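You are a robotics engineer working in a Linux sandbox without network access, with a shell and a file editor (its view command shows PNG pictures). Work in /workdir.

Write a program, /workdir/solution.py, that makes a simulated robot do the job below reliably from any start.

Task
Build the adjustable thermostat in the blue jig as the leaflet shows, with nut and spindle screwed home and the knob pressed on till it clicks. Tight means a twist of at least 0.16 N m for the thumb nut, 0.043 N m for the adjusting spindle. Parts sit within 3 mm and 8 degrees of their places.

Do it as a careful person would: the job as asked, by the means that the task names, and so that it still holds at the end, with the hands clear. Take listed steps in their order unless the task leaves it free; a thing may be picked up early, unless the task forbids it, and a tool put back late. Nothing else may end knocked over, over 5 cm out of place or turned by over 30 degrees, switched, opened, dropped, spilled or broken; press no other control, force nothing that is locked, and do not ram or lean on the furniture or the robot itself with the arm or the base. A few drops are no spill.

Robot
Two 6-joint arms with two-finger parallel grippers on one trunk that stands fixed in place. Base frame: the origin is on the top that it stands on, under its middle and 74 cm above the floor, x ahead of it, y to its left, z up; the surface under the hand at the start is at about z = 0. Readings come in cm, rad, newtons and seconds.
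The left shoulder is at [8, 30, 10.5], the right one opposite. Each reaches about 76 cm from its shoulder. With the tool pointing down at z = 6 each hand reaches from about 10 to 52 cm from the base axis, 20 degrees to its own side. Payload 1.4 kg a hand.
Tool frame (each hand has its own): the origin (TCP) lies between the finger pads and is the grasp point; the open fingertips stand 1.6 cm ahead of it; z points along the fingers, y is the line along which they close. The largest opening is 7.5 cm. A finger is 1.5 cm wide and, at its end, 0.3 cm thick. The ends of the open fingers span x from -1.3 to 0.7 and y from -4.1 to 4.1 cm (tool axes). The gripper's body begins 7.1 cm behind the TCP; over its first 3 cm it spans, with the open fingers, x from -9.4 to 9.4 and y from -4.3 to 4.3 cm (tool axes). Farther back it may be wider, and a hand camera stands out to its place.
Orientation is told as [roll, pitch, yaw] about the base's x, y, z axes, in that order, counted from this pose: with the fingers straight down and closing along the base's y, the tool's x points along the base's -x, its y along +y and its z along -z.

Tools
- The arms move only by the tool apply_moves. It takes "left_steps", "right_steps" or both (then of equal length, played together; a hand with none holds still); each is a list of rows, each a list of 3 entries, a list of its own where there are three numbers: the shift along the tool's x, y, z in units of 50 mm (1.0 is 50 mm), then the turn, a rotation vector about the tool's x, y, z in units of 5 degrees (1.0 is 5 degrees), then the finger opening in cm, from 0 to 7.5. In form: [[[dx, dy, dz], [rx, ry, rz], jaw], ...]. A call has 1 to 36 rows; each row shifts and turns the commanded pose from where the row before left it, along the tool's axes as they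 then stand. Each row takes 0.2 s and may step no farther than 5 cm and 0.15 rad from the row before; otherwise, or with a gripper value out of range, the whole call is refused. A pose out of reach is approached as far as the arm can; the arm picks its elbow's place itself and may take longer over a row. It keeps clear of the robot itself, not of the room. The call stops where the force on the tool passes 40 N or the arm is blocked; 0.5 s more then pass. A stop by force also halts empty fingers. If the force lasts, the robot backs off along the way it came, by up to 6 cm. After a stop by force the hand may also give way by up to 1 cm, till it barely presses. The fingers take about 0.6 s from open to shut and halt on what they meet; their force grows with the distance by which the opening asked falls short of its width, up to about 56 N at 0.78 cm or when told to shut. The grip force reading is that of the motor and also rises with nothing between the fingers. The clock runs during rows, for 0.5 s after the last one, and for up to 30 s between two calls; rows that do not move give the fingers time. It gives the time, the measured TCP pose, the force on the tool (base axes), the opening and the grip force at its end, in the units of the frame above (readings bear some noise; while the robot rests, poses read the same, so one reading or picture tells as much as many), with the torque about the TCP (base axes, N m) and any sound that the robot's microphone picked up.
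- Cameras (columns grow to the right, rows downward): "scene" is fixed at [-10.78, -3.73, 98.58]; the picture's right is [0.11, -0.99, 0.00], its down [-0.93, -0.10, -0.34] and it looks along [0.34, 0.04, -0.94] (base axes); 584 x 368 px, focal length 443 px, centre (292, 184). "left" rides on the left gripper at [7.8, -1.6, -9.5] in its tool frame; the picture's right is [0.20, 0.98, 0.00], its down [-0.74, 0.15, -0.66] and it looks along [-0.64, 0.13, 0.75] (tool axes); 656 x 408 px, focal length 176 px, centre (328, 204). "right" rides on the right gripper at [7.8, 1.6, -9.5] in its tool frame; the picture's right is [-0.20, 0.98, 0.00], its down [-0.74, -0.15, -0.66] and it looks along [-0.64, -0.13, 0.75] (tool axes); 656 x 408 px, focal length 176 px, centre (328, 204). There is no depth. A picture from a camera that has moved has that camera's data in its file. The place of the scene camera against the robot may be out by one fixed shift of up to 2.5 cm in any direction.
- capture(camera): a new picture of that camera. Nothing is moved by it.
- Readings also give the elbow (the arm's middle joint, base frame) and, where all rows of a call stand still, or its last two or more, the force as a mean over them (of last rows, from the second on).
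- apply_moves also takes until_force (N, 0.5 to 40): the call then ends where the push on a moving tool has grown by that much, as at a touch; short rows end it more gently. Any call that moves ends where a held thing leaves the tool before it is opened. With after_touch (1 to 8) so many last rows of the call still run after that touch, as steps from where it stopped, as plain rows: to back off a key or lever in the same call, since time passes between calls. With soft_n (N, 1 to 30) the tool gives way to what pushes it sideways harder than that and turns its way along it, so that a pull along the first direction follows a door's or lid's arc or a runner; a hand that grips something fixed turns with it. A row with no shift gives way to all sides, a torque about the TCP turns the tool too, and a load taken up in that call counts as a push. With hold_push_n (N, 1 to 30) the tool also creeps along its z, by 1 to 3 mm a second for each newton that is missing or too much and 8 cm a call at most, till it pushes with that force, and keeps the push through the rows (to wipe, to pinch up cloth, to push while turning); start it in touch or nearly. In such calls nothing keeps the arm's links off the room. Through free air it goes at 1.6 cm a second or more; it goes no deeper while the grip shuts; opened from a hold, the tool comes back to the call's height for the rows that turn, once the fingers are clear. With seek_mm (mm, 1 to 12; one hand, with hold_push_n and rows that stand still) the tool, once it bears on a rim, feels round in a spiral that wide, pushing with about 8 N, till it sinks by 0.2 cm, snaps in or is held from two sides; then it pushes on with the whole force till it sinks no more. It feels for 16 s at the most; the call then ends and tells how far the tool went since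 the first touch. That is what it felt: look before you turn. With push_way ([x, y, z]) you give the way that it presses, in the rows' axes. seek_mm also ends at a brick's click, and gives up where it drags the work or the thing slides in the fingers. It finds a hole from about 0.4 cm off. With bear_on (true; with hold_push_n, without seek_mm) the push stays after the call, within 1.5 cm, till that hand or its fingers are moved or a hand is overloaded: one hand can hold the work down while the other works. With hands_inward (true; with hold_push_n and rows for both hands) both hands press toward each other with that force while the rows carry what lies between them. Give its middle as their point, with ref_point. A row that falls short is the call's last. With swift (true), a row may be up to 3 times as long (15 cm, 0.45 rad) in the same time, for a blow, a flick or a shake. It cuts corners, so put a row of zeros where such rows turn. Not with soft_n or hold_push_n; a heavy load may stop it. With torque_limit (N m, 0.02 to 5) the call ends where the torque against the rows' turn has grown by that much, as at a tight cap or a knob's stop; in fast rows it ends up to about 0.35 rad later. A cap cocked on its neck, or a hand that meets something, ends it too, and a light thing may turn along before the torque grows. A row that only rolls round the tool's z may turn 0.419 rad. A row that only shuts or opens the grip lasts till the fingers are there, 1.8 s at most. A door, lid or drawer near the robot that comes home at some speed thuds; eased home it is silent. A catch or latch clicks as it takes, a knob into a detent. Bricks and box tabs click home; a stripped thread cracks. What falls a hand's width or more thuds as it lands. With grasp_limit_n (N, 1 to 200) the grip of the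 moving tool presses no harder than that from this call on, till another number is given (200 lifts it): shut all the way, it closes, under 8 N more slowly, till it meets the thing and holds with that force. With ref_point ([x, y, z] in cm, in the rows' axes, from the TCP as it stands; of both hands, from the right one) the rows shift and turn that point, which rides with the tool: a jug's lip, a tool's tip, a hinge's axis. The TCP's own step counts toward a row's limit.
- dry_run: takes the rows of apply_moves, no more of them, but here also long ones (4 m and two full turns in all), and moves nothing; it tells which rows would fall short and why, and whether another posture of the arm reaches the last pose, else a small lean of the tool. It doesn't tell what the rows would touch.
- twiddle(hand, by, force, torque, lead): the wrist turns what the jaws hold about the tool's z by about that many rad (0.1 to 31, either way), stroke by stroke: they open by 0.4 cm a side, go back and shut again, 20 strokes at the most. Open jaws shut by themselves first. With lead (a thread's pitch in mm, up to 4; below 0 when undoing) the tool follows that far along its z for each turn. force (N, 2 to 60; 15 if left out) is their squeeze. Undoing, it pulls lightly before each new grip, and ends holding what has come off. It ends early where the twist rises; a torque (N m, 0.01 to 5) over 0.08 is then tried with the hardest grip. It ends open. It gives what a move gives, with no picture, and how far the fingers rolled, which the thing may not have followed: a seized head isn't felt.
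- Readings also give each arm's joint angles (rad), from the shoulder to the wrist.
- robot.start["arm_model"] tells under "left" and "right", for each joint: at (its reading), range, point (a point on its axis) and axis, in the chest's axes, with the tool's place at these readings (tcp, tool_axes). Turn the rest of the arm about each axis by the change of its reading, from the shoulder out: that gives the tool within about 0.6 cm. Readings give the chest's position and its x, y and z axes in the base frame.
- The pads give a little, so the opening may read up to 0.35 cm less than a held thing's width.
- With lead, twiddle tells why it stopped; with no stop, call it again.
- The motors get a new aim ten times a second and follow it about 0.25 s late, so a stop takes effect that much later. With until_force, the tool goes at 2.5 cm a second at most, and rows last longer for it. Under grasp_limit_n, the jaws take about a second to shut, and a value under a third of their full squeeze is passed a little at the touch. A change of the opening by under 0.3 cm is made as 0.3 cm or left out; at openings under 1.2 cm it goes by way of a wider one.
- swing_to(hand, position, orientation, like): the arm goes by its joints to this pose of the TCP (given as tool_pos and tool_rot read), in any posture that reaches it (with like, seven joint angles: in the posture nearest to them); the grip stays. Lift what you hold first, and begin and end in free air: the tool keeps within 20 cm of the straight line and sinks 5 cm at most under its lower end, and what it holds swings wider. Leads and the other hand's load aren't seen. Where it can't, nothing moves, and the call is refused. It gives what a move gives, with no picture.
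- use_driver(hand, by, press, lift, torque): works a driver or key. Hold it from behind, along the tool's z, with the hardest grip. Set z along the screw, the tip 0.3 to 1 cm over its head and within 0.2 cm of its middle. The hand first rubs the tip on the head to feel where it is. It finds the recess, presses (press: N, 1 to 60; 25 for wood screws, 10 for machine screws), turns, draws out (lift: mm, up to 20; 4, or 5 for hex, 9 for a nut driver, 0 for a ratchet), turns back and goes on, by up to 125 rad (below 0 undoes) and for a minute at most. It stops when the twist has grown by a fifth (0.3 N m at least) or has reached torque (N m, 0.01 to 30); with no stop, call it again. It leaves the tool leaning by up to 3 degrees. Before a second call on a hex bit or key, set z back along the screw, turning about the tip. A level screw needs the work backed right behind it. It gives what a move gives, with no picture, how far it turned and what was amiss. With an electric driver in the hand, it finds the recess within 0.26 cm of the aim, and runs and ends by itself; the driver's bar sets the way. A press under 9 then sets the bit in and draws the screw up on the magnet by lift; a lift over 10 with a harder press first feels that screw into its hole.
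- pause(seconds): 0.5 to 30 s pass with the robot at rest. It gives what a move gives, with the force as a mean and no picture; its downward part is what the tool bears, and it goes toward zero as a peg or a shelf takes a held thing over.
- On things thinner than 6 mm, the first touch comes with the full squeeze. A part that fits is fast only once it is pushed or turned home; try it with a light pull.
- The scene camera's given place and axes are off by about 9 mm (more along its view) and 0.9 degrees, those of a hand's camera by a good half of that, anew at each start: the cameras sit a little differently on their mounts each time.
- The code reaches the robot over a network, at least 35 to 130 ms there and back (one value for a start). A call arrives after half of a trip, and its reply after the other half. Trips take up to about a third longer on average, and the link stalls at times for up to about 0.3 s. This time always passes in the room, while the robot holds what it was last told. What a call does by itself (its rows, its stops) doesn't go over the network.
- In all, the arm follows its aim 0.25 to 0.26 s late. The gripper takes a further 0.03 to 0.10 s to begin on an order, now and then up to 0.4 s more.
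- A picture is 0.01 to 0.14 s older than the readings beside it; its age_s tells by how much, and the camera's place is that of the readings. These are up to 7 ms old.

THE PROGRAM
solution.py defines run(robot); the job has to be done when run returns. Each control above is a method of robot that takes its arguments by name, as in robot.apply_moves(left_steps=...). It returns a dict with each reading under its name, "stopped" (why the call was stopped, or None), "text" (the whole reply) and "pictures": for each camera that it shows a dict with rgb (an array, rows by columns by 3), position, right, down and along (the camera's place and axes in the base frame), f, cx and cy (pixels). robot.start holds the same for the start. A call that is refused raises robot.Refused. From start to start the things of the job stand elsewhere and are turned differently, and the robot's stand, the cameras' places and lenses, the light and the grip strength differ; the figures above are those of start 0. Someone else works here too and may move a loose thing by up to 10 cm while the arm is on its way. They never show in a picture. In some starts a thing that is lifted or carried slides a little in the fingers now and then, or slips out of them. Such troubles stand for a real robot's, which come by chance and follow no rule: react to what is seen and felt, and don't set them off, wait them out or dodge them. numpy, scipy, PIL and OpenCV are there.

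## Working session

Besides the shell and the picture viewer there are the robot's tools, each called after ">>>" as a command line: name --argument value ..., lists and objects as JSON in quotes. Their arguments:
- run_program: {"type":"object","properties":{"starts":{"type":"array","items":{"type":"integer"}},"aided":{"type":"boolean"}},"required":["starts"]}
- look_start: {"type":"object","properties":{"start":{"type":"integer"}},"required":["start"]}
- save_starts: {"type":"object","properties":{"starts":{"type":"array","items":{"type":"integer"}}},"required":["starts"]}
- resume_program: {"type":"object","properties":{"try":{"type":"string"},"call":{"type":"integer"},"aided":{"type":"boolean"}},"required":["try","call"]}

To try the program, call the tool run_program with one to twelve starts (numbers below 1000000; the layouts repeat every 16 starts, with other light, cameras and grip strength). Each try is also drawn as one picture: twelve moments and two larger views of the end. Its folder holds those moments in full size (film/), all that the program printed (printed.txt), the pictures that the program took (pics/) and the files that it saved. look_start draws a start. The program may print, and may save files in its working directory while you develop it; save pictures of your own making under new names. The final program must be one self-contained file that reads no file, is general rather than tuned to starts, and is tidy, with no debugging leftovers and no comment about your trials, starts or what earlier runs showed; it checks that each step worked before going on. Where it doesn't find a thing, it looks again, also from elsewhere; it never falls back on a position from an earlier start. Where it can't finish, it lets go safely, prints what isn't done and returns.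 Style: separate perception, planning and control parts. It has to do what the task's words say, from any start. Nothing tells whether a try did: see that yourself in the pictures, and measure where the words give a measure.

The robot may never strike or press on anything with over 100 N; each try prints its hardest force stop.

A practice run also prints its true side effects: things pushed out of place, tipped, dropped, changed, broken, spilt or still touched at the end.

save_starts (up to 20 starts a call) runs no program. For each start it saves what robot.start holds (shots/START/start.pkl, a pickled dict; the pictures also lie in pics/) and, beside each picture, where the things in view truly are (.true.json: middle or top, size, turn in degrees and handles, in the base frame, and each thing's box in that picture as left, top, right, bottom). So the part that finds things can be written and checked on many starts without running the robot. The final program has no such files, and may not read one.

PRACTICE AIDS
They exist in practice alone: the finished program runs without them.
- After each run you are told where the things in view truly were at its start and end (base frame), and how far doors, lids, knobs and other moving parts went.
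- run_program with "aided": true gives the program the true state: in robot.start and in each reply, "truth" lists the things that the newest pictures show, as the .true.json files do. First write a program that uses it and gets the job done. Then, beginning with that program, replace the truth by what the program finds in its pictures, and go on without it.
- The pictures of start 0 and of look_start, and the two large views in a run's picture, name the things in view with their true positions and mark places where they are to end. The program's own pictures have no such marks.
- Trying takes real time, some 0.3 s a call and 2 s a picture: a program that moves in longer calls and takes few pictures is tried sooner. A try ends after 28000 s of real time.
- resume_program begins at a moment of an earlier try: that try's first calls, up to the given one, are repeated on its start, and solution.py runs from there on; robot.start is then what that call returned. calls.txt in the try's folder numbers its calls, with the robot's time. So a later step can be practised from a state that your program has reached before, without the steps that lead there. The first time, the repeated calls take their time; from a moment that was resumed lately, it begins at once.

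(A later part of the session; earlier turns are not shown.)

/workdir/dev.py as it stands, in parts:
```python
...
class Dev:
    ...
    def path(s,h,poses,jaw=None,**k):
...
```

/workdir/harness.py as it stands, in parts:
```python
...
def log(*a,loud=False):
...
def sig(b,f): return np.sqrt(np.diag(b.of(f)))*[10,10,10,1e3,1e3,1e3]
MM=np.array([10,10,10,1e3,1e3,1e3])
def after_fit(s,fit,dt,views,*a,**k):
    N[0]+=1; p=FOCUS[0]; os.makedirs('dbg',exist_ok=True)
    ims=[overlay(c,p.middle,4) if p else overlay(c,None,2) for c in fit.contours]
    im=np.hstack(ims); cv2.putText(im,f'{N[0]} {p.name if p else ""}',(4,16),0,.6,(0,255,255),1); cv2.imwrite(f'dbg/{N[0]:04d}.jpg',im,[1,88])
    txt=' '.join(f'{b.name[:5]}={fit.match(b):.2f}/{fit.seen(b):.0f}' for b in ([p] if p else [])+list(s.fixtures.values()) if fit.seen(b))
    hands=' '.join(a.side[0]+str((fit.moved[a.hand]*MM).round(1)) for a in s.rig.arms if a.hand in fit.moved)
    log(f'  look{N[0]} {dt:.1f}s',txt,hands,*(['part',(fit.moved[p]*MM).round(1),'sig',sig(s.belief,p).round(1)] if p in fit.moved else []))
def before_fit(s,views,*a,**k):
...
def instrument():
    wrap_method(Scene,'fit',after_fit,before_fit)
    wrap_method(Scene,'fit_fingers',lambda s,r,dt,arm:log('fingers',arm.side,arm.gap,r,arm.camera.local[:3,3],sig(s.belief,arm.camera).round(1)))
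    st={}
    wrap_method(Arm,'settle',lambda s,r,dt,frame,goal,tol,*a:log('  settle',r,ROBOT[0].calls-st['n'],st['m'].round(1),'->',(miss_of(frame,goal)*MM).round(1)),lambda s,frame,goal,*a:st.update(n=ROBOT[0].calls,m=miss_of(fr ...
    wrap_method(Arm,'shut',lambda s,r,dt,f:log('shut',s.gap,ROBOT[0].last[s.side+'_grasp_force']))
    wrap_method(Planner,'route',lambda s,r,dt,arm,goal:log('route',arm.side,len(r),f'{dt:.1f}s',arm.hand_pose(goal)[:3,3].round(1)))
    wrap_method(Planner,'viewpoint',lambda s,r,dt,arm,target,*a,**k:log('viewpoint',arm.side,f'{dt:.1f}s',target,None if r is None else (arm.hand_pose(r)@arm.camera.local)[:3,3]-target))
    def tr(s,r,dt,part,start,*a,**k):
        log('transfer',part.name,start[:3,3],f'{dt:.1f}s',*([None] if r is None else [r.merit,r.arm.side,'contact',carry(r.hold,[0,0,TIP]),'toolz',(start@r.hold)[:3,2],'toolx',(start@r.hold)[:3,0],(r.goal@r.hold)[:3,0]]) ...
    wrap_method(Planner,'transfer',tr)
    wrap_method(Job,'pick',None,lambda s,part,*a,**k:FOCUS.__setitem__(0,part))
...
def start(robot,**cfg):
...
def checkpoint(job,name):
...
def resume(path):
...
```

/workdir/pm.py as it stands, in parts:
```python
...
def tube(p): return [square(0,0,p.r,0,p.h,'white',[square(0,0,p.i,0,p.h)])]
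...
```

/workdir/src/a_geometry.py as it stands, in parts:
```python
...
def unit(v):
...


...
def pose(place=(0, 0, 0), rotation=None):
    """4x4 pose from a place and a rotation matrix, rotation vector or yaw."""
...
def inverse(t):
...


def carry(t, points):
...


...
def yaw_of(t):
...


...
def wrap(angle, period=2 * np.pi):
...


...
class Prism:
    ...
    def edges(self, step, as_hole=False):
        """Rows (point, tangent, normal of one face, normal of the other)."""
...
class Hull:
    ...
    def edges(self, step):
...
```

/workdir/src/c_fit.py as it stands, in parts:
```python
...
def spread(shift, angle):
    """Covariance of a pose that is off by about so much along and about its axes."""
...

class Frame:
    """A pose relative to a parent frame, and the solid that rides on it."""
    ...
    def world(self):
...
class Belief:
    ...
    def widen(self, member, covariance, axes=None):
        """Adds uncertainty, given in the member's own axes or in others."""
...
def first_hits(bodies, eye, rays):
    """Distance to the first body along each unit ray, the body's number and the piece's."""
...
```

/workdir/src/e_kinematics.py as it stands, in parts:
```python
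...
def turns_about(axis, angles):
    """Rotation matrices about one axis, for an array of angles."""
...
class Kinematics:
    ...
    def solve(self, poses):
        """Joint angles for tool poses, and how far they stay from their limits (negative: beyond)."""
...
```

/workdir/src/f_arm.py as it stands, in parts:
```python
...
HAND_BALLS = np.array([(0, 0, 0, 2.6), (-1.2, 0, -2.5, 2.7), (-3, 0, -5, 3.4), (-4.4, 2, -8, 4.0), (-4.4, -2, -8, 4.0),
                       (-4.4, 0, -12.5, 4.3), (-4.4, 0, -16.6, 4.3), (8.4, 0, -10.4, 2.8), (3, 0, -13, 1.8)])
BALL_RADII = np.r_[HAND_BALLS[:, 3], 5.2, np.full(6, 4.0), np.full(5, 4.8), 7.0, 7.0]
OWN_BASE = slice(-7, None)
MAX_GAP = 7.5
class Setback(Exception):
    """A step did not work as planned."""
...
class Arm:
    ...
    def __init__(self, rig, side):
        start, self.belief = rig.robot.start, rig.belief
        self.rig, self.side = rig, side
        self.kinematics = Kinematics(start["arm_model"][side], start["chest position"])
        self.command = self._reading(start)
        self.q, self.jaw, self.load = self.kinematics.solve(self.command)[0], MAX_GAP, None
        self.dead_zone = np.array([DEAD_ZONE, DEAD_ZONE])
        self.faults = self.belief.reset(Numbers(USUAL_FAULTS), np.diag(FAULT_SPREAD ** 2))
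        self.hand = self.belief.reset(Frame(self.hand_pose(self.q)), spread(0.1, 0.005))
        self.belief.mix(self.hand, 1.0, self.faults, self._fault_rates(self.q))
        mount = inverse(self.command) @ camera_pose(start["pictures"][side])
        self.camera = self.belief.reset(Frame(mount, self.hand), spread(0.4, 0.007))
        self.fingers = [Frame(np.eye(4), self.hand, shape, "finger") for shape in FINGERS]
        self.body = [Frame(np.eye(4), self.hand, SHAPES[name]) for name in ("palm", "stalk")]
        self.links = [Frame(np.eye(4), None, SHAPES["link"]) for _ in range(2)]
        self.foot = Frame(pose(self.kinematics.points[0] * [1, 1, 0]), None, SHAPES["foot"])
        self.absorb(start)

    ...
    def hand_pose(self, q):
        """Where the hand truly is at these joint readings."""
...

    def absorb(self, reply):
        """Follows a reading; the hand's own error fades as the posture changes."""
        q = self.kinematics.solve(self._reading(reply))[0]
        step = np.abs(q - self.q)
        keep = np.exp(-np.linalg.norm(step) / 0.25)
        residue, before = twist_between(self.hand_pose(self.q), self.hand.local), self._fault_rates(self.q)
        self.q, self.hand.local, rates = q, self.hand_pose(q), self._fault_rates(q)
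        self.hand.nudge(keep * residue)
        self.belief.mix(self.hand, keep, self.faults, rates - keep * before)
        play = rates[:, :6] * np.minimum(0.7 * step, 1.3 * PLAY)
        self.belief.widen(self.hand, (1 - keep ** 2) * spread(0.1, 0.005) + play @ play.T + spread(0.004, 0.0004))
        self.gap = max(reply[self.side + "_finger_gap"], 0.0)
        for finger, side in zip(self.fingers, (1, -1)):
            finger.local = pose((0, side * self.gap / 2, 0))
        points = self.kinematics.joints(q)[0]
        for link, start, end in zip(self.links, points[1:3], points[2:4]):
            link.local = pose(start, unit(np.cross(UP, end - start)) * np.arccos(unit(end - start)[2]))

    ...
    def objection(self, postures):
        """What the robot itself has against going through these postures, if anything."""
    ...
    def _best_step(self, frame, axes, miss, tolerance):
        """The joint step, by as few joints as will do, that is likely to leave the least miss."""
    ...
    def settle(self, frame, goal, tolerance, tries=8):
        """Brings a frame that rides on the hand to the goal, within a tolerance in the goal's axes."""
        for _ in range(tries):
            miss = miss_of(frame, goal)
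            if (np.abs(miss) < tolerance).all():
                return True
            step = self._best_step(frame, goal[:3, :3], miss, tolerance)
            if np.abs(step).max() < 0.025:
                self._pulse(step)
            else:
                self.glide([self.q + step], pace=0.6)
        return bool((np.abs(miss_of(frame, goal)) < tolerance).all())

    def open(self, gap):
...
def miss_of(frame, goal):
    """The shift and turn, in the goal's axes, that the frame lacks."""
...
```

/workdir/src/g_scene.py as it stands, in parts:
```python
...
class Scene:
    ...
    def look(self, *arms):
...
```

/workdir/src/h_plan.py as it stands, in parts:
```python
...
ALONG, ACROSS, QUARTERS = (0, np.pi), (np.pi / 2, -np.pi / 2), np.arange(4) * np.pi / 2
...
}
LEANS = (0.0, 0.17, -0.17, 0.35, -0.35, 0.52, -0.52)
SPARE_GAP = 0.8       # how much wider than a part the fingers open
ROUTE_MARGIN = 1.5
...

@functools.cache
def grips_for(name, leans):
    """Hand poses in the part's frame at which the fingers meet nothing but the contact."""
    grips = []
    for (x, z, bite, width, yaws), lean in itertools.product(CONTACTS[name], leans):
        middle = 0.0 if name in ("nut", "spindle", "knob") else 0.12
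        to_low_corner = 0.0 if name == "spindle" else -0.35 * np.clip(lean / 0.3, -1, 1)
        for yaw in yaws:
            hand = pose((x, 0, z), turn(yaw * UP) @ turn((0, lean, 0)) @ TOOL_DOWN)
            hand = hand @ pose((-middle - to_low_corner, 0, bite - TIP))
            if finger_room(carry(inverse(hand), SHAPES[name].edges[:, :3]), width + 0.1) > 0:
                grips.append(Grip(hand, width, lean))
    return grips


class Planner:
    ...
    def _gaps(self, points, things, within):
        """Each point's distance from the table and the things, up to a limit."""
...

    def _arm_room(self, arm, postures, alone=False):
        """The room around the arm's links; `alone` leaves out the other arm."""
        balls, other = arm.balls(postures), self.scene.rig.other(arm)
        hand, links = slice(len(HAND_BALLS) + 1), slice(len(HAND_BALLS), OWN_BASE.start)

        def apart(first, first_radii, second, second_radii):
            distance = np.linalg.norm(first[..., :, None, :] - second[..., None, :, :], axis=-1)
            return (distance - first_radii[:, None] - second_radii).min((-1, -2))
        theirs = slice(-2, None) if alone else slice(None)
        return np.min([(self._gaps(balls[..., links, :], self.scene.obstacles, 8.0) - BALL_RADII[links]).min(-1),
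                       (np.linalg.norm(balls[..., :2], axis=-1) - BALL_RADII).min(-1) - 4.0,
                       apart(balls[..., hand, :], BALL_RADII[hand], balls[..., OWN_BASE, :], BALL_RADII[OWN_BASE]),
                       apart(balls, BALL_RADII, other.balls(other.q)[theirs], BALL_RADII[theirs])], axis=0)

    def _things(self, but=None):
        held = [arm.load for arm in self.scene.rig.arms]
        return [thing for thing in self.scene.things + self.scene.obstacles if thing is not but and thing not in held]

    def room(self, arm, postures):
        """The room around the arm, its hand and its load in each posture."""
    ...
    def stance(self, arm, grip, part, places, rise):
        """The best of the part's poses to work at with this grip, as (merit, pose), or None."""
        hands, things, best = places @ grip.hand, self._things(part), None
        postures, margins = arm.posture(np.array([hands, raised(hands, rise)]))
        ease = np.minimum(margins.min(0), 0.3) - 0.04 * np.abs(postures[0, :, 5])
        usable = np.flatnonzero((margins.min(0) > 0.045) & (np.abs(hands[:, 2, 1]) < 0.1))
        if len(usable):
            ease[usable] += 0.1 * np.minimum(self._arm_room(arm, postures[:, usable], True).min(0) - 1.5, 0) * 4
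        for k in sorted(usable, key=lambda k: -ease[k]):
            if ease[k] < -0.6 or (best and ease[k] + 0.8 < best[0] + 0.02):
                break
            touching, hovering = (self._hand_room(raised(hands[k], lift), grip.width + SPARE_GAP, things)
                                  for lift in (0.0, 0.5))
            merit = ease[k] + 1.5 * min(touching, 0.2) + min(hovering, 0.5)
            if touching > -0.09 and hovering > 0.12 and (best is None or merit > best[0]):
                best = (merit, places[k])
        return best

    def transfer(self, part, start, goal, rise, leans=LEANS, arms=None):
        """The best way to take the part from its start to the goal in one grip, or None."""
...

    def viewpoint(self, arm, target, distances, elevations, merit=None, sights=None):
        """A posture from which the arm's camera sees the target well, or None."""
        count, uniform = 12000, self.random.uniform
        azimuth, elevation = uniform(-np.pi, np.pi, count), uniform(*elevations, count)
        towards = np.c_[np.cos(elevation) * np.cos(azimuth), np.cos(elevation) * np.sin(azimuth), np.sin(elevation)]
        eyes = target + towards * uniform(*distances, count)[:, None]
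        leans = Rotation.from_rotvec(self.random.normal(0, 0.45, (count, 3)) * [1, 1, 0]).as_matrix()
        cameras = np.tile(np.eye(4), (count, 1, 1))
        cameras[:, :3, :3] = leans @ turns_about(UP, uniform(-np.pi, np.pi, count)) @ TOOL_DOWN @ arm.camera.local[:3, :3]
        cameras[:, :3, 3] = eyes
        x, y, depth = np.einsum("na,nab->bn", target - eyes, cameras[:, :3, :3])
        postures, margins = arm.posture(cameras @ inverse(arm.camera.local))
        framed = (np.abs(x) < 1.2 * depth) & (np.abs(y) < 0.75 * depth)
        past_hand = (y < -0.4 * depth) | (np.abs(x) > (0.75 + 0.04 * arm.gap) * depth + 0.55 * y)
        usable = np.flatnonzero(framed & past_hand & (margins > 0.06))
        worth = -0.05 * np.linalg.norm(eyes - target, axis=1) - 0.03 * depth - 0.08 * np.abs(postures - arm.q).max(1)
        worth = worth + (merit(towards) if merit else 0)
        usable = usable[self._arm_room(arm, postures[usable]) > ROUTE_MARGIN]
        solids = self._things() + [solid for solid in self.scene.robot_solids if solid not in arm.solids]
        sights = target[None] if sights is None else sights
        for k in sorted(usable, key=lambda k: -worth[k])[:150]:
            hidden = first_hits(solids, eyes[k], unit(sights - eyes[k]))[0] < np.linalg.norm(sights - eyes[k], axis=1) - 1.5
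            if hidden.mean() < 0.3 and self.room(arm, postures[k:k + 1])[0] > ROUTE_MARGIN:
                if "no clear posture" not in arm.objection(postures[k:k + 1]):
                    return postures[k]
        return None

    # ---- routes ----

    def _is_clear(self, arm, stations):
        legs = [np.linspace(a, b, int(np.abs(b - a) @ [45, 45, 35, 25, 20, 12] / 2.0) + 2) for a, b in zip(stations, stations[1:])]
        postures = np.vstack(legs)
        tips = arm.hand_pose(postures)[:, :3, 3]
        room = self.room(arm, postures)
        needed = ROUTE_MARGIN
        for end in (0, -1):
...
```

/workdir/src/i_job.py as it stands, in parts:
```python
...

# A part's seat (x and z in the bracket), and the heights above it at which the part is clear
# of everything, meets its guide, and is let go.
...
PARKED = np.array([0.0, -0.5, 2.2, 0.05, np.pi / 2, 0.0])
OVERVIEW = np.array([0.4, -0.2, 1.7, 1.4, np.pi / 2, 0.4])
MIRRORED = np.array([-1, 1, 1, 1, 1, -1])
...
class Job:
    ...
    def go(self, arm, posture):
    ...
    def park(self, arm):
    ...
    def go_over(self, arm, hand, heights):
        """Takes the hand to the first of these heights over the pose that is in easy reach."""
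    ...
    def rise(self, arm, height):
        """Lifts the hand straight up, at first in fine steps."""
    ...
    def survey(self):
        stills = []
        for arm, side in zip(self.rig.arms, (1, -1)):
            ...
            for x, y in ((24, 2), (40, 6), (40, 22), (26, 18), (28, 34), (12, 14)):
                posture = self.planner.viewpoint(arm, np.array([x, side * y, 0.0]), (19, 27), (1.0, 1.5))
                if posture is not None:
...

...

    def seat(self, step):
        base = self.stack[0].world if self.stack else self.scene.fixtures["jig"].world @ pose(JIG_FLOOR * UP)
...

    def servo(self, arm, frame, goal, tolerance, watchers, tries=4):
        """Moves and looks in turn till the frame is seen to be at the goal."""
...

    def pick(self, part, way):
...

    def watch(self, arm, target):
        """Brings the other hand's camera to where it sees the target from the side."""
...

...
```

View /workdir/v/o1.png

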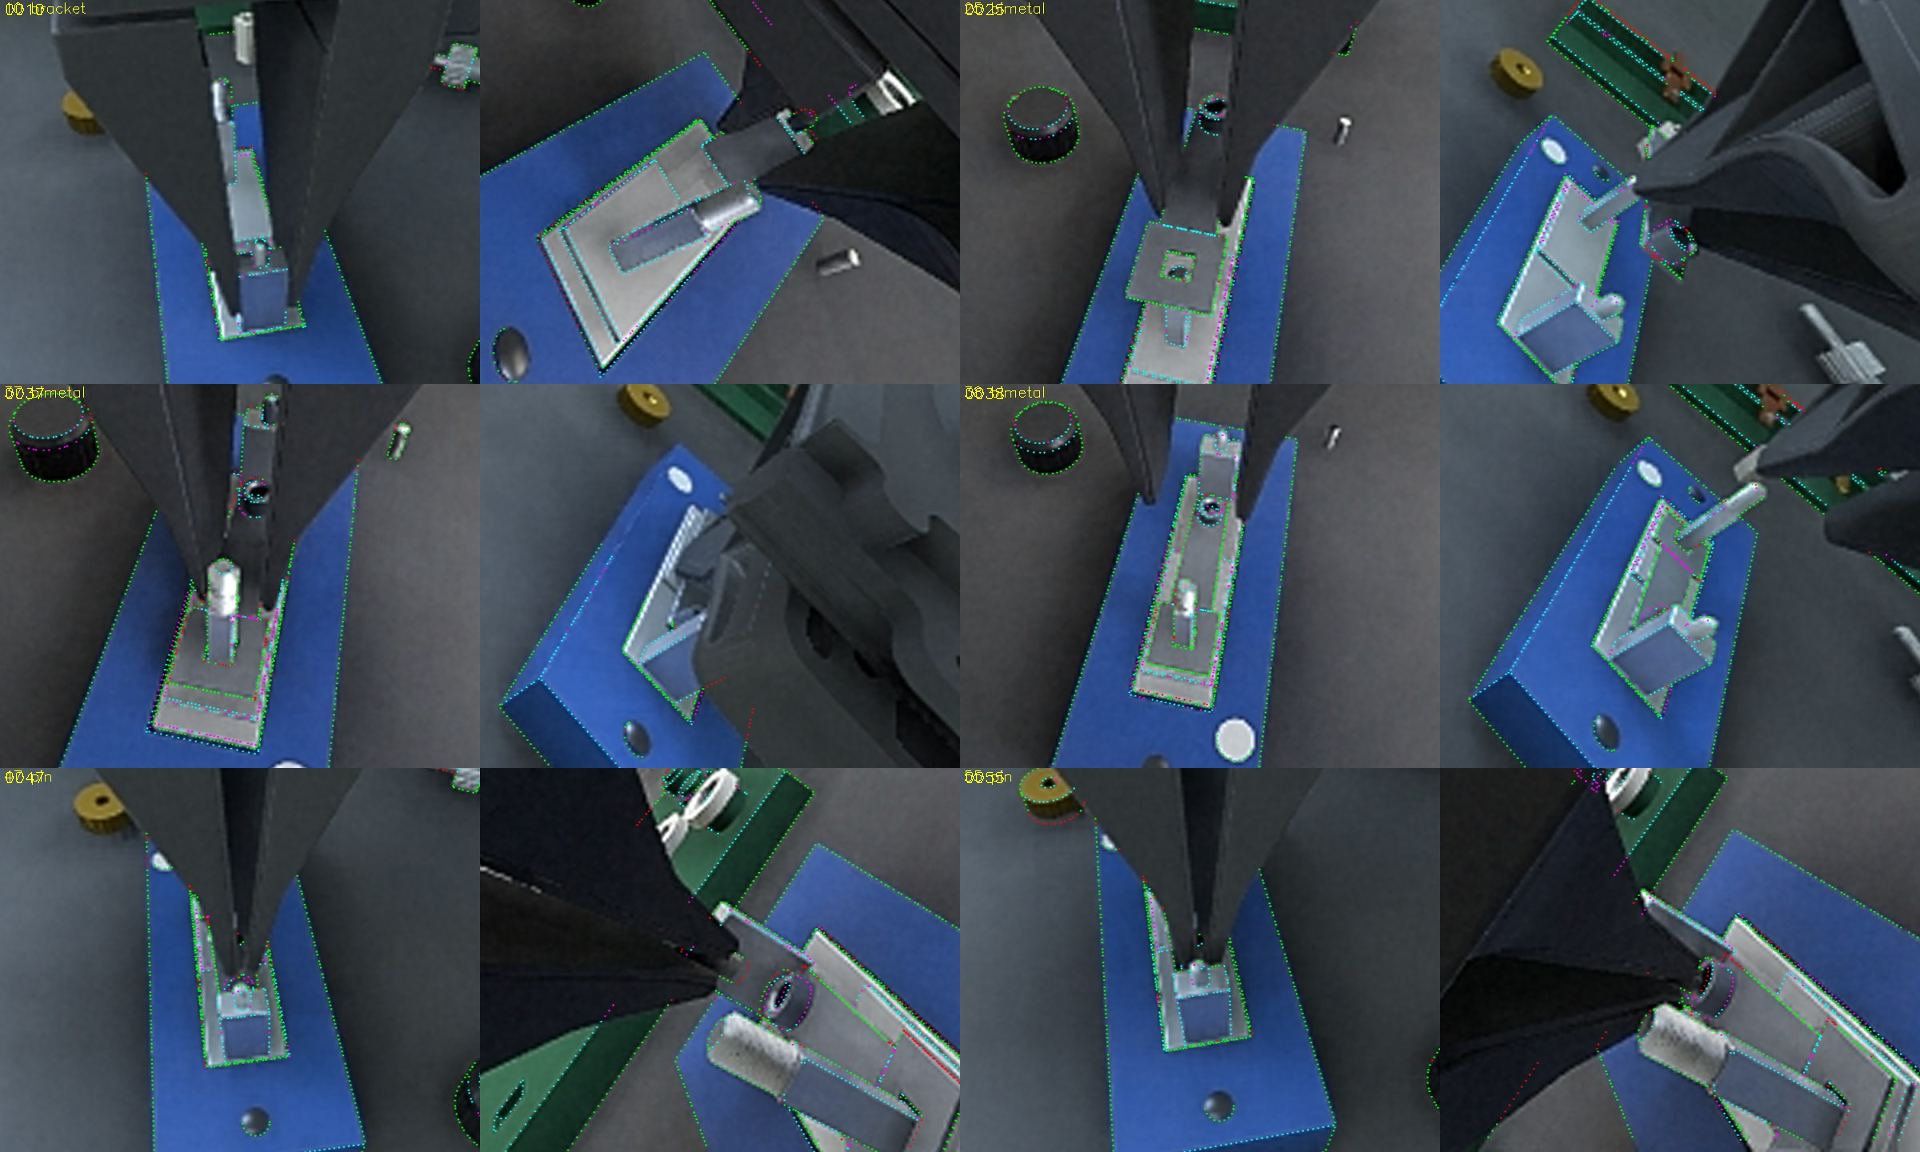

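```bash
cd /workdir && python3 - <<'E'
import re
def sub(path,a,b):
    s=open(path).read(); assert s.count(a)==1,(path,a,s.count(a)); open(path,'w').write(s.replace(a,b))
f='src/f_arm.py'
sub(f,"""            step = self._best_step(frame, goal[:3, :3], miss, tolerance)
""","""            askew = (np.abs(miss[3:]) > tolerance[3:]).any()
            weighed = np.r_[np.maximum(tolerance[:3], 0.15 * askew), tolerance[3:] * (0.3 if askew else 0.6)]
            step = self._best_step(frame, goal[:3, :3], miss, weighed)
""")
sub(f,"""        self.q, self.jaw, self.load = self.kinematics.solve(self.command)[0], MAX_GAP, None
""","""        self.q, self.jaw, self.load = self.kinematics.solve(self.command)[0], MAX_GAP, None
""")
sub(f,"""    def absorb(self, reply):""","""    def solids_at(self, hand):
        \"\"\"The hand's solids and its load, were the hand at this pose.\"\"\"
        riders = [*self.fingers, *self.body] + [self.load] * bool(self.load)
        return [Frame(hand @ rider.local, None, rider.shape) for rider in riders]

    def absorb(self, reply):""")
f='src/h_plan.py'
s=open(f).read()
a=s.index("    def _arm_room"); b=s.index("    def _things")
s=s[:a]+'''    def _arm_room(self, arm, postures, company=None):
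        """The room around the arm's links, with the other arm as it is or in each posture of `company`."""
        balls, other = arm.balls(postures), self.scene.rig.other(arm)
        hand, links = slice(len(HAND_BALLS) + 1), slice(len(HAND_BALLS), OWN_BASE.start)

        def apart(first, first_radii, second, second_radii):
            distance = np.linalg.norm(first[..., :, None, :] - second[..., None, :, :], axis=-1)
            return (distance - first_radii[:, None] - second_radii).min((-1, -2))
        return np.min([(self._gaps(balls[..., links, :], self.scene.obstacles, 8.0) - BALL_RADII[links]).min(-1),
                       (np.linalg.norm(balls[..., :2], axis=-1) - BALL_RADII).min(-1) - 4.0,
                       apart(balls[..., hand, :], BALL_RADII[hand], balls[..., OWN_BASE, :], BALL_RADII[OWN_BASE]),
                       *(apart(balls, BALL_RADII, other.balls(q), BALL_RADII) for q in company or [other.q])], axis=0)

'''+s[b:]
s=s.replace("self._arm_room(arm, postures[:, usable], True)","self._arm_room(arm, postures[:, usable], [PARKED])")
a=s.index("    def viewpoint"); b=s.index("    # ---- routes")
s=s[:a]+'''    def viewpoint(self, arm, sights, distances, elevations, merit=None, company=()):
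        """A posture from which the arm's camera sees these points well, or None.

        `company` are poses that the other hand is going to take meanwhile."""
        count, uniform, target, other = 12000, self.random.uniform, sights.mean(0), self.scene.rig.other(arm)
        azimuth, elevation = uniform(-np.pi, np.pi, count), uniform(*elevations, count)
        towards = np.c_[np.cos(elevation) * np.cos(azimuth), np.cos(elevation) * np.sin(azimuth), np.sin(elevation)]
        eyes = target + towards * uniform(*distances, count)[:, None]
        leans = Rotation.from_rotvec(self.random.normal(0, 0.45, (count, 3)) * [1, 1, 0]).as_matrix()
        cameras = np.tile(np.eye(4), (count, 1, 1))
        cameras[:, :3, :3] = leans @ turns_about(UP, uniform(-np.pi, np.pi, count)) @ TOOL_DOWN @ arm.camera.local[:3, :3]
        cameras[:, :3, 3] = eyes
        x, y, depth = np.einsum("na,nab->bn", target - eyes, cameras[:, :3, :3])
        postures, margins = arm.posture(cameras @ inverse(arm.camera.local))
        framed = (np.abs(x) < 1.2 * depth) & (np.abs(y) < 0.75 * depth)
        past_hand = (y < -0.4 * depth) | (np.abs(x) > (0.75 + 0.04 * arm.gap) * depth + 0.55 * y)
        usable = np.flatnonzero(framed & past_hand & (margins > 0.06))
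        worth = -0.05 * np.linalg.norm(eyes - target, axis=1) - 0.03 * depth - 0.08 * np.abs(postures - arm.q).max(1)
        worth = worth + (merit(towards) if merit else 0)
        theirs = [other.q] + [other.posture(hand)[0] for hand in company]
        usable = usable[self._arm_room(arm, postures[usable], theirs) > ROUTE_MARGIN]
        usable = usable[np.argsort(-worth[usable])[:400]]
        usable = usable[self.room(arm, postures[usable]) > ROUTE_MARGIN][:60] if len(usable) else usable
        standing = self._things() + [self.scene.trunk, *other.links, other.foot]
        moments = [standing + other.solids_at(hand) for hand in company or [other.hand.world]]
        for k in usable:
            worth[k] += 3.0 * np.mean([in_sight(solids, eyes[k], sights) for solids in moments])
        for k in usable[np.argsort(-worth[usable])[:8]]:
            if "no clear posture" not in arm.objection(postures[k:k + 1]):
                return postures[k]
        return None

'''+s[b:]
s=s.replace('''@functools.cache
def grips_for''','''def in_sight(solids, eye, points):
    """Which of the points none of the solids hides from the eye."""
    return first_hits(solids, eye, unit(points - eye))[0] > np.linalg.norm(points - eye, axis=1) - 0.3


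@functools.cache
def grips_for''')
s=s.replace('''        middle = 0.0 if name in ("nut", "spindle", "knob") else 0.12
''','''        middle = PAD_PLACE.get(name, 0.12)
''')
s=s.replace('''LEANS = (''','''PAD_PLACE = {"nut": 0.0, "spindle": 0.0, "knob": 0.0, "pin": 0.4, "tube": 0.25}      # along the tool's x
PARKED = np.array([0.0, -0.5, 2.2, 0.05, np.pi / 2, 0.0])
LEANS = (''')
s=s.replace('''            merit = ease[k] + 1.5 * min(touching, 0.2) + min(hovering, 0.5)
''','''            sights = carry(places[k], part.shape.edges[::8, :3])
            seen = in_sight(things, carry(hands[k], arm.camera.local[:3, 3]), sights).mean()
            merit = ease[k] + 1.5 * min(touching, 0.2) + min(hovering, 0.5) - 0.5 * (1 - seen)
''')
open(f,'w').write(s)

f='src/i_job.py'
s=open(f).read()
a=s.index("# A part's seat"); b=s.index("OVERVIEW =")
s=s[:a]+'''# Each part goes over or into the mouth of a guide.  Heights count from the bracket's foot: that of the
# part's seat, that at which it is let go, and that at which it is clear of everything.
Step = collections.namedtuple("Step", "name guide mouth seat release clear")
STUD, SLEEVE, SHAFT = (STUD_X, 0, STUD_TOP), (0, 0, 2.08), (0, 0, 4.68)
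STEPS = (Step("bracket", "jig", (0, 0, 2.19), 0.0, 0.0, 0.3),
         Step("bimetal", "bracket", STUD, 0.5, 0.9, 4.2),
         Step("pin", "bimetal", (CUP_X, 0, CUP_TOP), 0.65, 0.75, 2.8),
         Step("tube", "bracket", STUD, 0.62, 1.4, 4.2),
         Step("spacer", "tube", SLEEVE, 0.62, 1.5, 4.2),
         Step("copper", "tube", SLEEVE, 1.24, 1.6, 4.2),
         Step("spacer", "tube", SLEEVE, 1.36, 1.85, 4.2),
         Step("brass", "tube", SLEEVE, 1.98, 2.28, 4.2),
         Step("spacer", "tube", SLEEVE, 2.1, 2.28, 4.2),
         Step("bridge", "bracket", STUD, 2.75, 2.9, 4.2),
         Step("washer", "bracket", STUD, 2.94, 3.4, 4.2),
         Step("nut", "bracket", STUD, 3.11, 3.7, 4.2),
         Step("spindle", "bridge", (BUSH_X, 0, BUSH_TOP), 2.45, 3.05, 4.3),
         Step("ring", "spindle", SHAFT, 5.45, 6.05, 7.2),
         Step("knob", "spindle", SHAFT, 5.87, 6.5, 7.2))

'''+s[b:]
s=s.replace("self.planner.viewpoint(arm, np.array([x, side * y, 0.0]),","self.planner.viewpoint(arm, np.array([[x, side * y, 1.5]]),")
a=s.index("    def seat(self"); b=s.index("    def servo")
s=s[:a]+'''    def guide(self, step):
        return next(thing for thing in (self.scene.fixtures["jig"], *self.stack) if thing.name == step.guide)

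    @property
    def foot(self):
        """The pose of the bracket, or of its place in the jig."""
        return self.stack[0].world if self.stack else self.scene.fixtures["jig"].world @ pose(JIG_FLOOR * UP)

    def mouth(self, step):
        """Where the guide's mouth is, in the bracket's axes."""
        return carry(inverse(self.foot) @ self.guide(step).world, step.mouth)

    def on_guide(self, step, height, aligned=False):
        """The pose of the step's part at this height; `aligned` turns it like the square tube."""
        yaw = wrap(yaw_of(inverse(self.foot) @ self.guide(step).world), np.pi / 2) if step.guide == "tube" else 0.0
        return self.foot @ pose((*self.mouth(step)[:2], height), yaw * aligned)

'''+s[b:]
a=s.index("    def watch(")
s=s[:a]+'''    def watch(self, arm, sights, hands):
        """Brings the other hand's camera to where it sees these points from the side, while the arm works."""
        other, along = self.rig.other(arm), unit((arm.camera.place - sights.mean(0)) * [1, 1, 0])
        posture = self.planner.viewpoint(other, sights, (10, 22), (0.15, 0.9), company=hands,
                                         merit=lambda towards: -0.8 * (towards @ along) ** 2 - 0.4 * towards[:, 2])
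        if posture is None:
            return [arm]
        self.go(other, posture)
        return [arm, other]

    def place(self, part, way, step):
        arm, spin = way.arm, inverse(self.on_guide(step, step.release)) @ way.goal
        entry = self.mouth(step)[2]

        def goal(height, aligned=True):
            return self.on_guide(step, height, aligned) @ spin

        def hand_at(height):
            return goal(height) @ inverse(part.local)
        self.go_over(arm, hand_at(step.clear), (2.5, 1.8, 1.2))
        around = carry(self.on_guide(step, entry), [(0.5 * np.cos(a), 0.5 * np.sin(a), z) for a in QUARTERS for z in (-0.3, 0.3)])
        sights = np.vstack([around, carry(goal(entry + 0.2), part.shape.edges[::len(part.shape.edges) // 12, :3])])
        watchers = self.watch(arm, sights, [hand_at(entry + 0.2), hand_at(step.release)])
        self.belief.widen(part, spread((0.1, 0.01, 0.1), (0.02, 0.05, 0.01)), arm.hand.world[:3, :3])
        self.scene.look(*watchers)
        yaw = 0.2 if part.name in ROUND else {"bracket": 0.007, "bridge": 0.012}.get(part.name, 0.025)
        fine, loose = np.array([0.025, 0.025, 0.08, 0.03, 0.03, yaw]), np.array([0.06, 0.06, 0.1, 0.04, 0.04, 1.5 * yaw])
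        for height in np.arange(step.clear + 0.4, entry + 0.5, -0.9):
            self.servo(arm, part, lambda: goal(height), loose, watchers, 2)
        self.servo(arm, part, lambda: goal(entry + 0.18), fine, watchers, 6)
        rest = entry - 0.3 - step.release
        for height in np.linspace(entry - 0.3, step.release, int(rest / 0.9 + 1.8)) if rest > 0.15 else [step.release]:
            aim = inverse(self.scene.fixtures["jig"].world) @ goal(height, height > step.release)
            aim = self.scene.fixtures["jig"].world @ aim
            arm.settle(part, aim, np.r_[fine[:2] * (1.4 if height > entry - 0.5 else 2.4), loose[2:]], 4)
            self.loosen(part)
            self.scene.look(*watchers)
        return watchers, spin

    def loosen(self, part):
        """Allows for what a touch may have shifted."""
        self.belief.widen(part, spread(0.02, 0.01))
        for thing in self.stack:
            play = 0.03 if thing.name == "tube" else 0.005
            self.belief.widen(thing, spread((0.015, 0.015, 0.004), (0.006, 0.004, play * (thing.name not in ROUND))))

    def release(self, part, way, step, watchers, spin):
        arm = way.arm
        arm.open(way.width + 0.6)
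        arm.load = None
        self.scene.rest(part, self.on_guide(step, step.seat) @ spin, 0.04, 0.04,
                        self.stack[0] if self.stack else self.scene.fixtures["jig"])
        self.belief.widen(part, spread((0, 0, 0.05), (0.02, 0.02, 0)))
        self.rise(arm, step.clear + 1.5 - step.release)
        fit = self.scene.look(*watchers)
        self.stack.append(part)
        return fit

    def fit_part(self, step):
        part = next(part for part in self.scene.parts if part.name == step.name and part not in self.stack)
        way = self.planner.transfer(part, part.world, self.on_guide(step, step.release), step.clear + 1.0 - step.release)
        if way is None:
            raise Setback(f"no grip takes the {part.name} to its seat")
        spin = inverse(self.on_guide(step, step.release)) @ way.goal
        self.park(self.rig.other(way.arm))
        self.pick(part, way)
        way = way._replace(goal=self.on_guide(step, step.release) @ spin)
        watchers, spin = self.place(part, way, step)
        self.release(part, way, step, watchers, spin)
'''
open(f,'w').write(s)
sub('harness.py',"lambda s,r,dt,arm,target,*a,**k:log('viewpoint',arm.side,f'{dt:.1f}s',target,None if r is None else (arm.hand_pose(r)@arm.camera.local)[:3,3]-target))","lambda s,r,dt,arm,target,*a,**k:log('viewpoint',arm.side,f'{dt:.1f}s',target.mean(0),None if r is None else (arm.hand_pose(r)@arm.camera.local)[:3,3]-target.mean(0)))")
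sub('harness.py',"""    hands=' '.join(a.side[0]+str((fit.moved[a.hand]*MM).round(1)) for a in s.rig.arms if a.hand in fit.moved)
    log(f'  look{N[0]} {dt:.1f}s',txt,hands,*(['part',(fit.moved[p]*MM).round(1),'sig',sig(s.belief,p).round(1)] if p in fit.moved else []))""",
"""    hands=' '.join(a.side[0]+V(fit.moved[a.hand]*MM) for a in s.rig.arms if a.hand in fit.moved)
    log(f'  look{N[0]}',txt,hands,*(['part',V(fit.moved[p]*MM),'sig',V(sig(s.belief,p))] if p in fit.moved else []))""")
sub('harness.py',"for b in ([p] if p else [])+list(s.fixtures.values()) if fit.seen(b))","for b in ([p,s.fixtures['jig']] if p else list(s.fixtures.values())) if fit.seen(b))")
sub('harness.py',"st['m'].round(1),'->',(miss_of(frame,goal)*MM).round(1))","V(st['m']),'->',V(miss_of(frame,goal)*MM))")
sub('harness.py',"def after_fit","def V(t): return '['+' '.join(f'{x:.1f}' for x in t[:3])+'|'+' '.join(f'{x:.0f}' for x in t[3:])+']'\ndef after_fit")
E
cat > solution.py <<'E'
import sys; sys.path.insert(0,'/workdir')
from harness import *
def run(robot):
    robot=start(robot,keep=True); job=resume('/workdir/runs/012_start5/ck_3.pkl')
    try:
        for k,step in list(enumerate(STEPS))[4:11]:
            job.fit_part(step); checkpoint(job,str(k))
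    except Exception: log(traceback.format_exc(),loud=True)
E
tail -1 runs/012_start5/calls.txt
```

```text
651 702.5 s capture
```

>>> resume_program --try "012_start5" --call 651 --aided true

```text
start 5: the program ran to its end; ended at 864 s after 128 calls; force stops 0; side effects: st lower is still touched; picture: runs/013_start5/film.png
truly, at the start (base frame, cm): thermostat bracket middle [43.5, -3.5, 2.1], turned -86.0 degrees; bimetal strip middle [25.2, 20.7, 1.8], turned -91.0 degrees; ceramic spacer middle [25.5, -14.6, 2.7], turned -90.0 degrees; copper contact blade middle [29.8, 21.0, 1.6], turned -90.0 degrees; ceramic spacer middle [27.8, -18.7, 1.9], turned -96.0 degrees; brass contact blade middle [34.4, 20.9, 1.4], turned -92.0 degrees; ceramic spacer middle [34.8, -23.2, 1.9], turned -52.0 degrees; steel bridge middle [38.5, 21.3, 1.8], turned -84.0 degrees; washer middle [33.9, -18.7, 1.7], turned -76.0 degrees; red stop ring middle [30.3, -23.4, 2.6], turned -90.0 degrees; thumb nut middle [22.9, 10.3, 0.6], turned 13.0 degrees; adjusting spindle middle [39.3, 9.8, 0.9], turned -35.0 degrees; black knob middle [34.6, -4.3, 0.9], turned 62.0 degrees; stiff-lead thermostat middle [37.6, -41.2, 4.7], turned -84.0 degrees; stiff-lead thermostat middle [31.4, -41.1, 4.7], turned -77.0 degrees; stiff-lead thermostat middle [37.6, -47.3, 4.7], turned -103.0 degrees
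truly, at the end (base frame, cm): copper contact blade middle [27.3, 2.8, 8.7], turned -89.0 degrees; ceramic spacer middle [27.8, -18.7, 1.9], turned -96.0 degrees; brass contact blade middle [34.4, 20.9, 1.4], turned -92.0 degrees; ceramic spacer middle [34.8, -23.2, 1.9], turned -52.0 degrees; steel bridge middle [38.5, 21.3, 1.8], turned -84.0 degrees; red stop ring middle [30.3, -23.4, 2.6], turned -90.0 degrees; thumb nut middle [22.9, 10.3, 0.6], turned 13.0 degrees; adjusting spindle middle [39.3, 9.8, 0.9], turned -35.0 degrees; stiff-lead thermostat middle [37.6, -41.2, 4.7], turned -84.0 degrees; stiff-lead thermostat middle [31.4, -41.1, 4.7], turned -77.0 degrees; thermostat leaflet middle [60.8, 1.8, 13.3], turned -96.0 degrees; stiff-lead thermostat middle [25.2, -41.0, 4.7], turned -94.0 degrees
[745 497s] CHECKPOINT 4 call 745
[779 526s] Traceback (most recent call last):
  File "solution.py", line 7, in run
    job.fit_part(step); checkpoint(job,str(k))
    ~~~~~~~~~~~~^^^^^^
  File "/workdir/src/i_job.py", line 212, in fit_part
    watchers, spin = self.place(part, way, step)
                     ~~~~~~~~~~^^^^^^^^^^^^^^^^^
  File "/workdir/src/i_job.py", line 167, in place
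    watchers = self.watch(arm, sights, [hand_at(entry + 0.2), hand_at(step.release)])
  File "/workdir/src/i_job.py", line 152, in watch
    self.go(other, posture)
    ~~~~~~~^^^^^^^^^^^^^^^^
  File "/workdir/src/i_job.py", line 42, in go
    arm.glide(self.planner.route(arm, posture))
              ~~~~~~~~~~~~~~~~~~^^^^^^^^^^^^^^
  File "/workdir/harness.py", line 57, in g
    t=time.time(); r=f(self,*a,**k)
                     ~^^^^^^^^^^^^^
  File "/workdir/src/h_plan.py", line 214, in route
    raise Setback(f"there is no clear way for the {arm.side} arm")
f_arm.Setback: there is no clear way for the right arm
```

```bash
cd /workdir && cat runs/013_start5/log.txt | cut -c1-200 | head -70
```

```text
[651 411s] transfer spacer [ 24.65 -14.66   2.39] 0.3s 1.95 right contact [-0.08  0.08  0.09] toolz [ 0.01 -0.01 -1.  ] toolx [-0.7  -0.71  0.  ] [ 0.97 -0.26 -0.01]
[652 411s] route left 1 0.2s [42.7 30.  26.6]
[655 414s] route right 2 0.1s [ 24.7 -14.6   8.1]
[657 417s]   look1 space=1.00/70 jig=0.95/190 r[-0.0 -0.3 -0.1|0 2 5] part [-0.1 0.1 0.0|-0 0 -0] sig [0.4 0.5 0.0|2 1 0]
[660 419s]   settle True 3 [-0.9 1.6 22.4|2 -6 -8] -> [0.2 0.8 -0.3|2 1 -5]
[661 419s]   look2 space=0.96/77 jig=0.98/172 r[0.5 -0.2 0.0|0 3 0] part [0.0 -0.1 0.0|0 0 -0] sig [0.4 0.5 0.0|2 1 0]
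[663 420s]   settle True 2 [-0.3 1.1 8.6|2 -1 -5] -> [-0.2 -0.1 -0.8|16 9 0]
[664 421s]   look3 space=0.96/79 jig=0.97/150 r[-0.0 1.2 -0.3|0 -1 -3] part [-0.0 -0.0 0.0|0 0 -0] sig [0.4 0.5 0.0|2 1 0]
[665 422s]   settle True 1 [-0.1 -1.3 -0.5|16 10 3] -> [-0.2 0.2 -0.2|7 10 -3]
[666 422s]   look4 space=0.99/76 jig=0.91/155 r[0.1 0.0 0.3|-0 1 -1] part [0.0 -0.0 0.0|0 0 -0] sig [0.4 0.5 0.0|2 1 0]
[669 424s]   settle True 3 [-0.3 0.3 6.5|7 10 -2] -> [-0.1 0.1 -0.1|10 -9 -24]
[670 424s]   look5 space=0.99/79 jig=0.98/138 r[-0.2 -0.1 -0.1|1 -1 0] part [0.0 0.0 0.0|0 0 -0] sig [0.4 0.5 0.0|2 1 0]
[671 425s] shut 2.13 14.60
[672 426s]   look6 space=1.00/64 jig=0.99/160 r[-0.0 0.0 -0.0|-0 -0 0] part [0.0 -0.0 0.0|1 6 -0] sig [0.2 0.3 0.5|18 20 15]
[673 426s]   settle True 1 [0.0 0.0 -3.5|-0 -0 -0] -> [0.1 0.1 0.1|-1 14 0]
[675 428s]   settle False 2 [0.1 0.1 -4.4|-1 14 0] -> [-0.9 0.5 -2.5|-1 14 -3]
[677 429s] route right 1 0.1s [26.5  3.1 10.3]
[679 433s] viewpoint left 0.3s [26.64  3.08  4.96] [ 9.39  9.17 11.55]
[680 433s] route left 1 0.1s [34.1 14.2  4.7]
[683 440s]   look7 space=0.82/78 jig=0.97/657 l[-1.3 -0.1 0.1|-8 5 -1] r[1.0 1.0 0.3|2 -8 3] part [0.0 -0.1 0.2|7 16 -0] sig [0.2 0.2 0.2|16 10 18]
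[691 446s]   settle False 8 [0.2 3.9 -23.0|-16 -19 11] -> [0.2 0.3 -1.2|-6 -31 177]
[693 448s]   look8 space=0.91/116 jig=0.96/673 l[-0.0 -0.0 0.0|-0 1 1] r[-1.3 0.0 0.3|1 -3 -4] part [-0.1 0.1 -0.1|1 -1 0] sig [0.1 0.1 0.2|11 8 18]
[695 449s]   settle True 2 [1.0 -1.0 -0.9|-11 -31 180] -> [0.2 -0.1 -1.0|-6 -25 175]
[697 451s]   look9 space=0.83/112 jig=0.98/673 l[0.0 0.0 -0.0|0 1 -1] r[-0.1 0.0 -0.2|-1 -2 1] part [0.0 0.0 -0.0|1 -1 0] sig [0.1 0.1 0.2|9 7 18]
[705 458s]   settle False 8 [0.3 -0.2 -10.1|-8 -26 180] -> [-0.0 0.1 -1.2|-10 -29 130]
[707 460s]   look10 space=0.85/106 jig=0.98/665 l[-0.2 -0.4 -0.0|0 -1 0] r[-0.4 0.4 0.4|0 0 -1] part [-0.0 0.0 -0.0|0 0 0] sig [0.1 0.1 0.2|8 7 18]
[715 468s]   settle False 8 [0.5 -0.1 -8.5|-10 -28 134] -> [0.0 -0.1 1.1|-9 -17 -31]
[717 470s]   look11 space=0.87/97 jig=0.97/668 l[-0.0 0.0 -0.0|-1 0 0] r[-0.7 0.4 0.1|-0 -3 -0] part [-0.0 0.0 -0.0|-3 -2 0] sig [0.1 0.1 0.2|8 6 18]
[725 475s]   settle False 8 [0.9 -0.3 1.2|-9 -17 -30] -> [-0.1 0.2 1.2|-7 -18 -47]
[727 477s]   look12 space=0.87/102 jig=0.97/662 l[-0.0 0.1 0.2|1 0 -2] r[-0.3 0.0 -0.1|1 1 -1] part [0.0 -0.0 0.0|-3 -2 0] sig [0.1 0.1 0.2|7 6 18]
[731 480s]   settle False 4 [0.1 0.0 -3.7|-5 -16 -46] -> [0.1 0.3 -1.1|1 -21 -60]
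[733 481s]   look13 space=0.83/86 jig=0.96/663 l[-0.0 0.1 -0.1|0 0 -0] r[-0.1 -0.0 -0.0|1 -2 -1] part [-0.1 0.0 0.0|-5 -4 0] sig [0.2 0.1 0.2|11 10 21]
[737 490s]   settle True 4 [0.3 0.0 -10.6|4 -18 -85] -> [0.2 -0.2 -0.5|-7 -20 48]
[739 492s]   look14 space=0.91/66 jig=0.97/652 l[-0.0 0.0 -0.1|-0 -0 1] r[-0.5 0.2 0.2|-0 -2 0] part [0.1 0.0 0.0|-3 -4 0] sig [0.2 0.1 0.2|14 13 23]
[741 494s]   settle True 1 [-0.0 0.0 -3.5|-0 -0 -0] -> [-0.1 0.2 1.9|-14 -3 -7]
[742 494s]   settle True 1 [-0.1 0.3 -2.6|-14 -3 -7] -> [-0.2 0.4 -0.8|-17 -3 3]
[745 497s]   look15 space=0.88/117 jig=0.98/669 l[0.0 -0.0 -0.0|0 -0 0] r[-0.2 0.4 0.4|-1 -3 -2] part [-0.1 0.2 0.2|-2 1 -0] sig [0.2 0.1 0.2|16 15 0]
[745 497s] CHECKPOINT 4 call 745
[745 497s] transfer copper [28.8  21.33  1.42] 0.2s 1.97 left contact [ 0.42  0.   -0.22] toolz [ 0.01  0.   -1.  ] toolx [-0.01  1.    0.  ] [-0.  1. -0.]
[746 498s] route right 1 0.5s [ 42.5 -29.8  27.2]
[750 502s] route left 2 0.1s [28.8 20.9  6.8]
[753 507s]   look16 coppe=0.96/226 jig=0.79/42 l[-0.8 -0.5 0.4|-3 -2 1] part [-0.0 -0.2 0.0|0 -0 -0] sig [0.4 0.6 0.0|3 1 2]
[755 508s]   settle True 2 [-1.0 1.6 21.9|-3 -0 3] -> [0.9 -0.1 0.8|10 15 1]
[756 509s]   look17 coppe=0.96/245 jig=1.00/31 l[-0.6 -0.4 0.1|-2 -4 2] part [0.0 -0.1 0.0|0 -0 -0] sig [0.4 0.6 0.0|3 1 2]
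[759 511s]   settle True 3 [1.6 0.2 9.7|12 19 -2] -> [0.2 0.3 0.1|-13 -4 -4]
[760 511s]   look18 coppe=0.95/255 jig=1.00/22 l[0.2 -0.0 0.1|-1 0 -1] part [-0.0 -0.0 0.0|0 0 -0] sig [0.4 0.6 0.0|2 1 2]
[768 515s]   settle False 8 [-0.0 0.3 7.1|-12 -4 -3] -> [0.2 -0.3 1.4|9 14 4]
[769 516s]   look19 coppe=0.97/261 jig=1.00/20 l[-0.8 -0.4 -0.0|-2 -0 2] part [-0.0 0.0 0.0|0 0 -0] sig [0.4 0.6 0.0|2 1 2]
[770 516s]   settle True 1 [1.0 0.0 1.5|11 14 2] -> [-0.3 -0.1 -0.1|7 2 -4]
[771 517s]   look20 coppe=0.95/258 jig=1.00/18 l[0.3 -0.0 0.2|-0 -1 -1] part [-0.0 0.0 0.0|0 -0 -0] sig [0.4 0.6 0.0|2 1 2]
[772 518s] shut 1.75 16.50
[773 518s]   look21 coppe=0.94/230 jig=1.00/12 l[-0.1 0.1 0.0|-0 0 -0] part [-0.1 -0.0 0.0|-5 -2 1] sig [0.3 0.1 0.4|23 11 3]
[774 519s]   settle True 1 [-0.0 0.0 -3.5|-0 -0 -0] -> [-0.1 -0.1 -0.1|7 5 0]
[775 520s]   settle True 1 [-0.1 -0.0 -4.6|7 5 0] -> [-0.3 0.1 0.6|25 12 1]
[777 522s] route left 1 0.2s [26.6  2.7  9.9]
[779 525s] viewpoint right 0.4s [26.67  2.93  4.84] [ -7.44 -14.81   9.41]
[779 526s] Traceback (most recent call last):
  File "solution.py", line 7, in run
    job.fit_part(step); checkpoint(job,str(k))
    ~~~~~~~~~~~~^^^^^^
  File "/workdir/src/i_job.py", line 212, in fit_part
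    watchers, spin = self.place(part, way, step)
                     ~~~~~~~~~~^^^^^^^^^^^^^^^^^
  File "/workdir/src/i_job.py", line 167, in place
    watchers = self.watch(arm, sights, [hand_at(entry + 0.2), hand_at(step.release)])
  File "/workdir/src/i_job.py", line 152, in watch
    self.go(other, posture)
    ~~~~~~~^^^^^^^^^^^^^^^^
  File "/workdir/src/i_job.py", line 42, in go
    arm.glide(self.planner.route(arm, posture))
```

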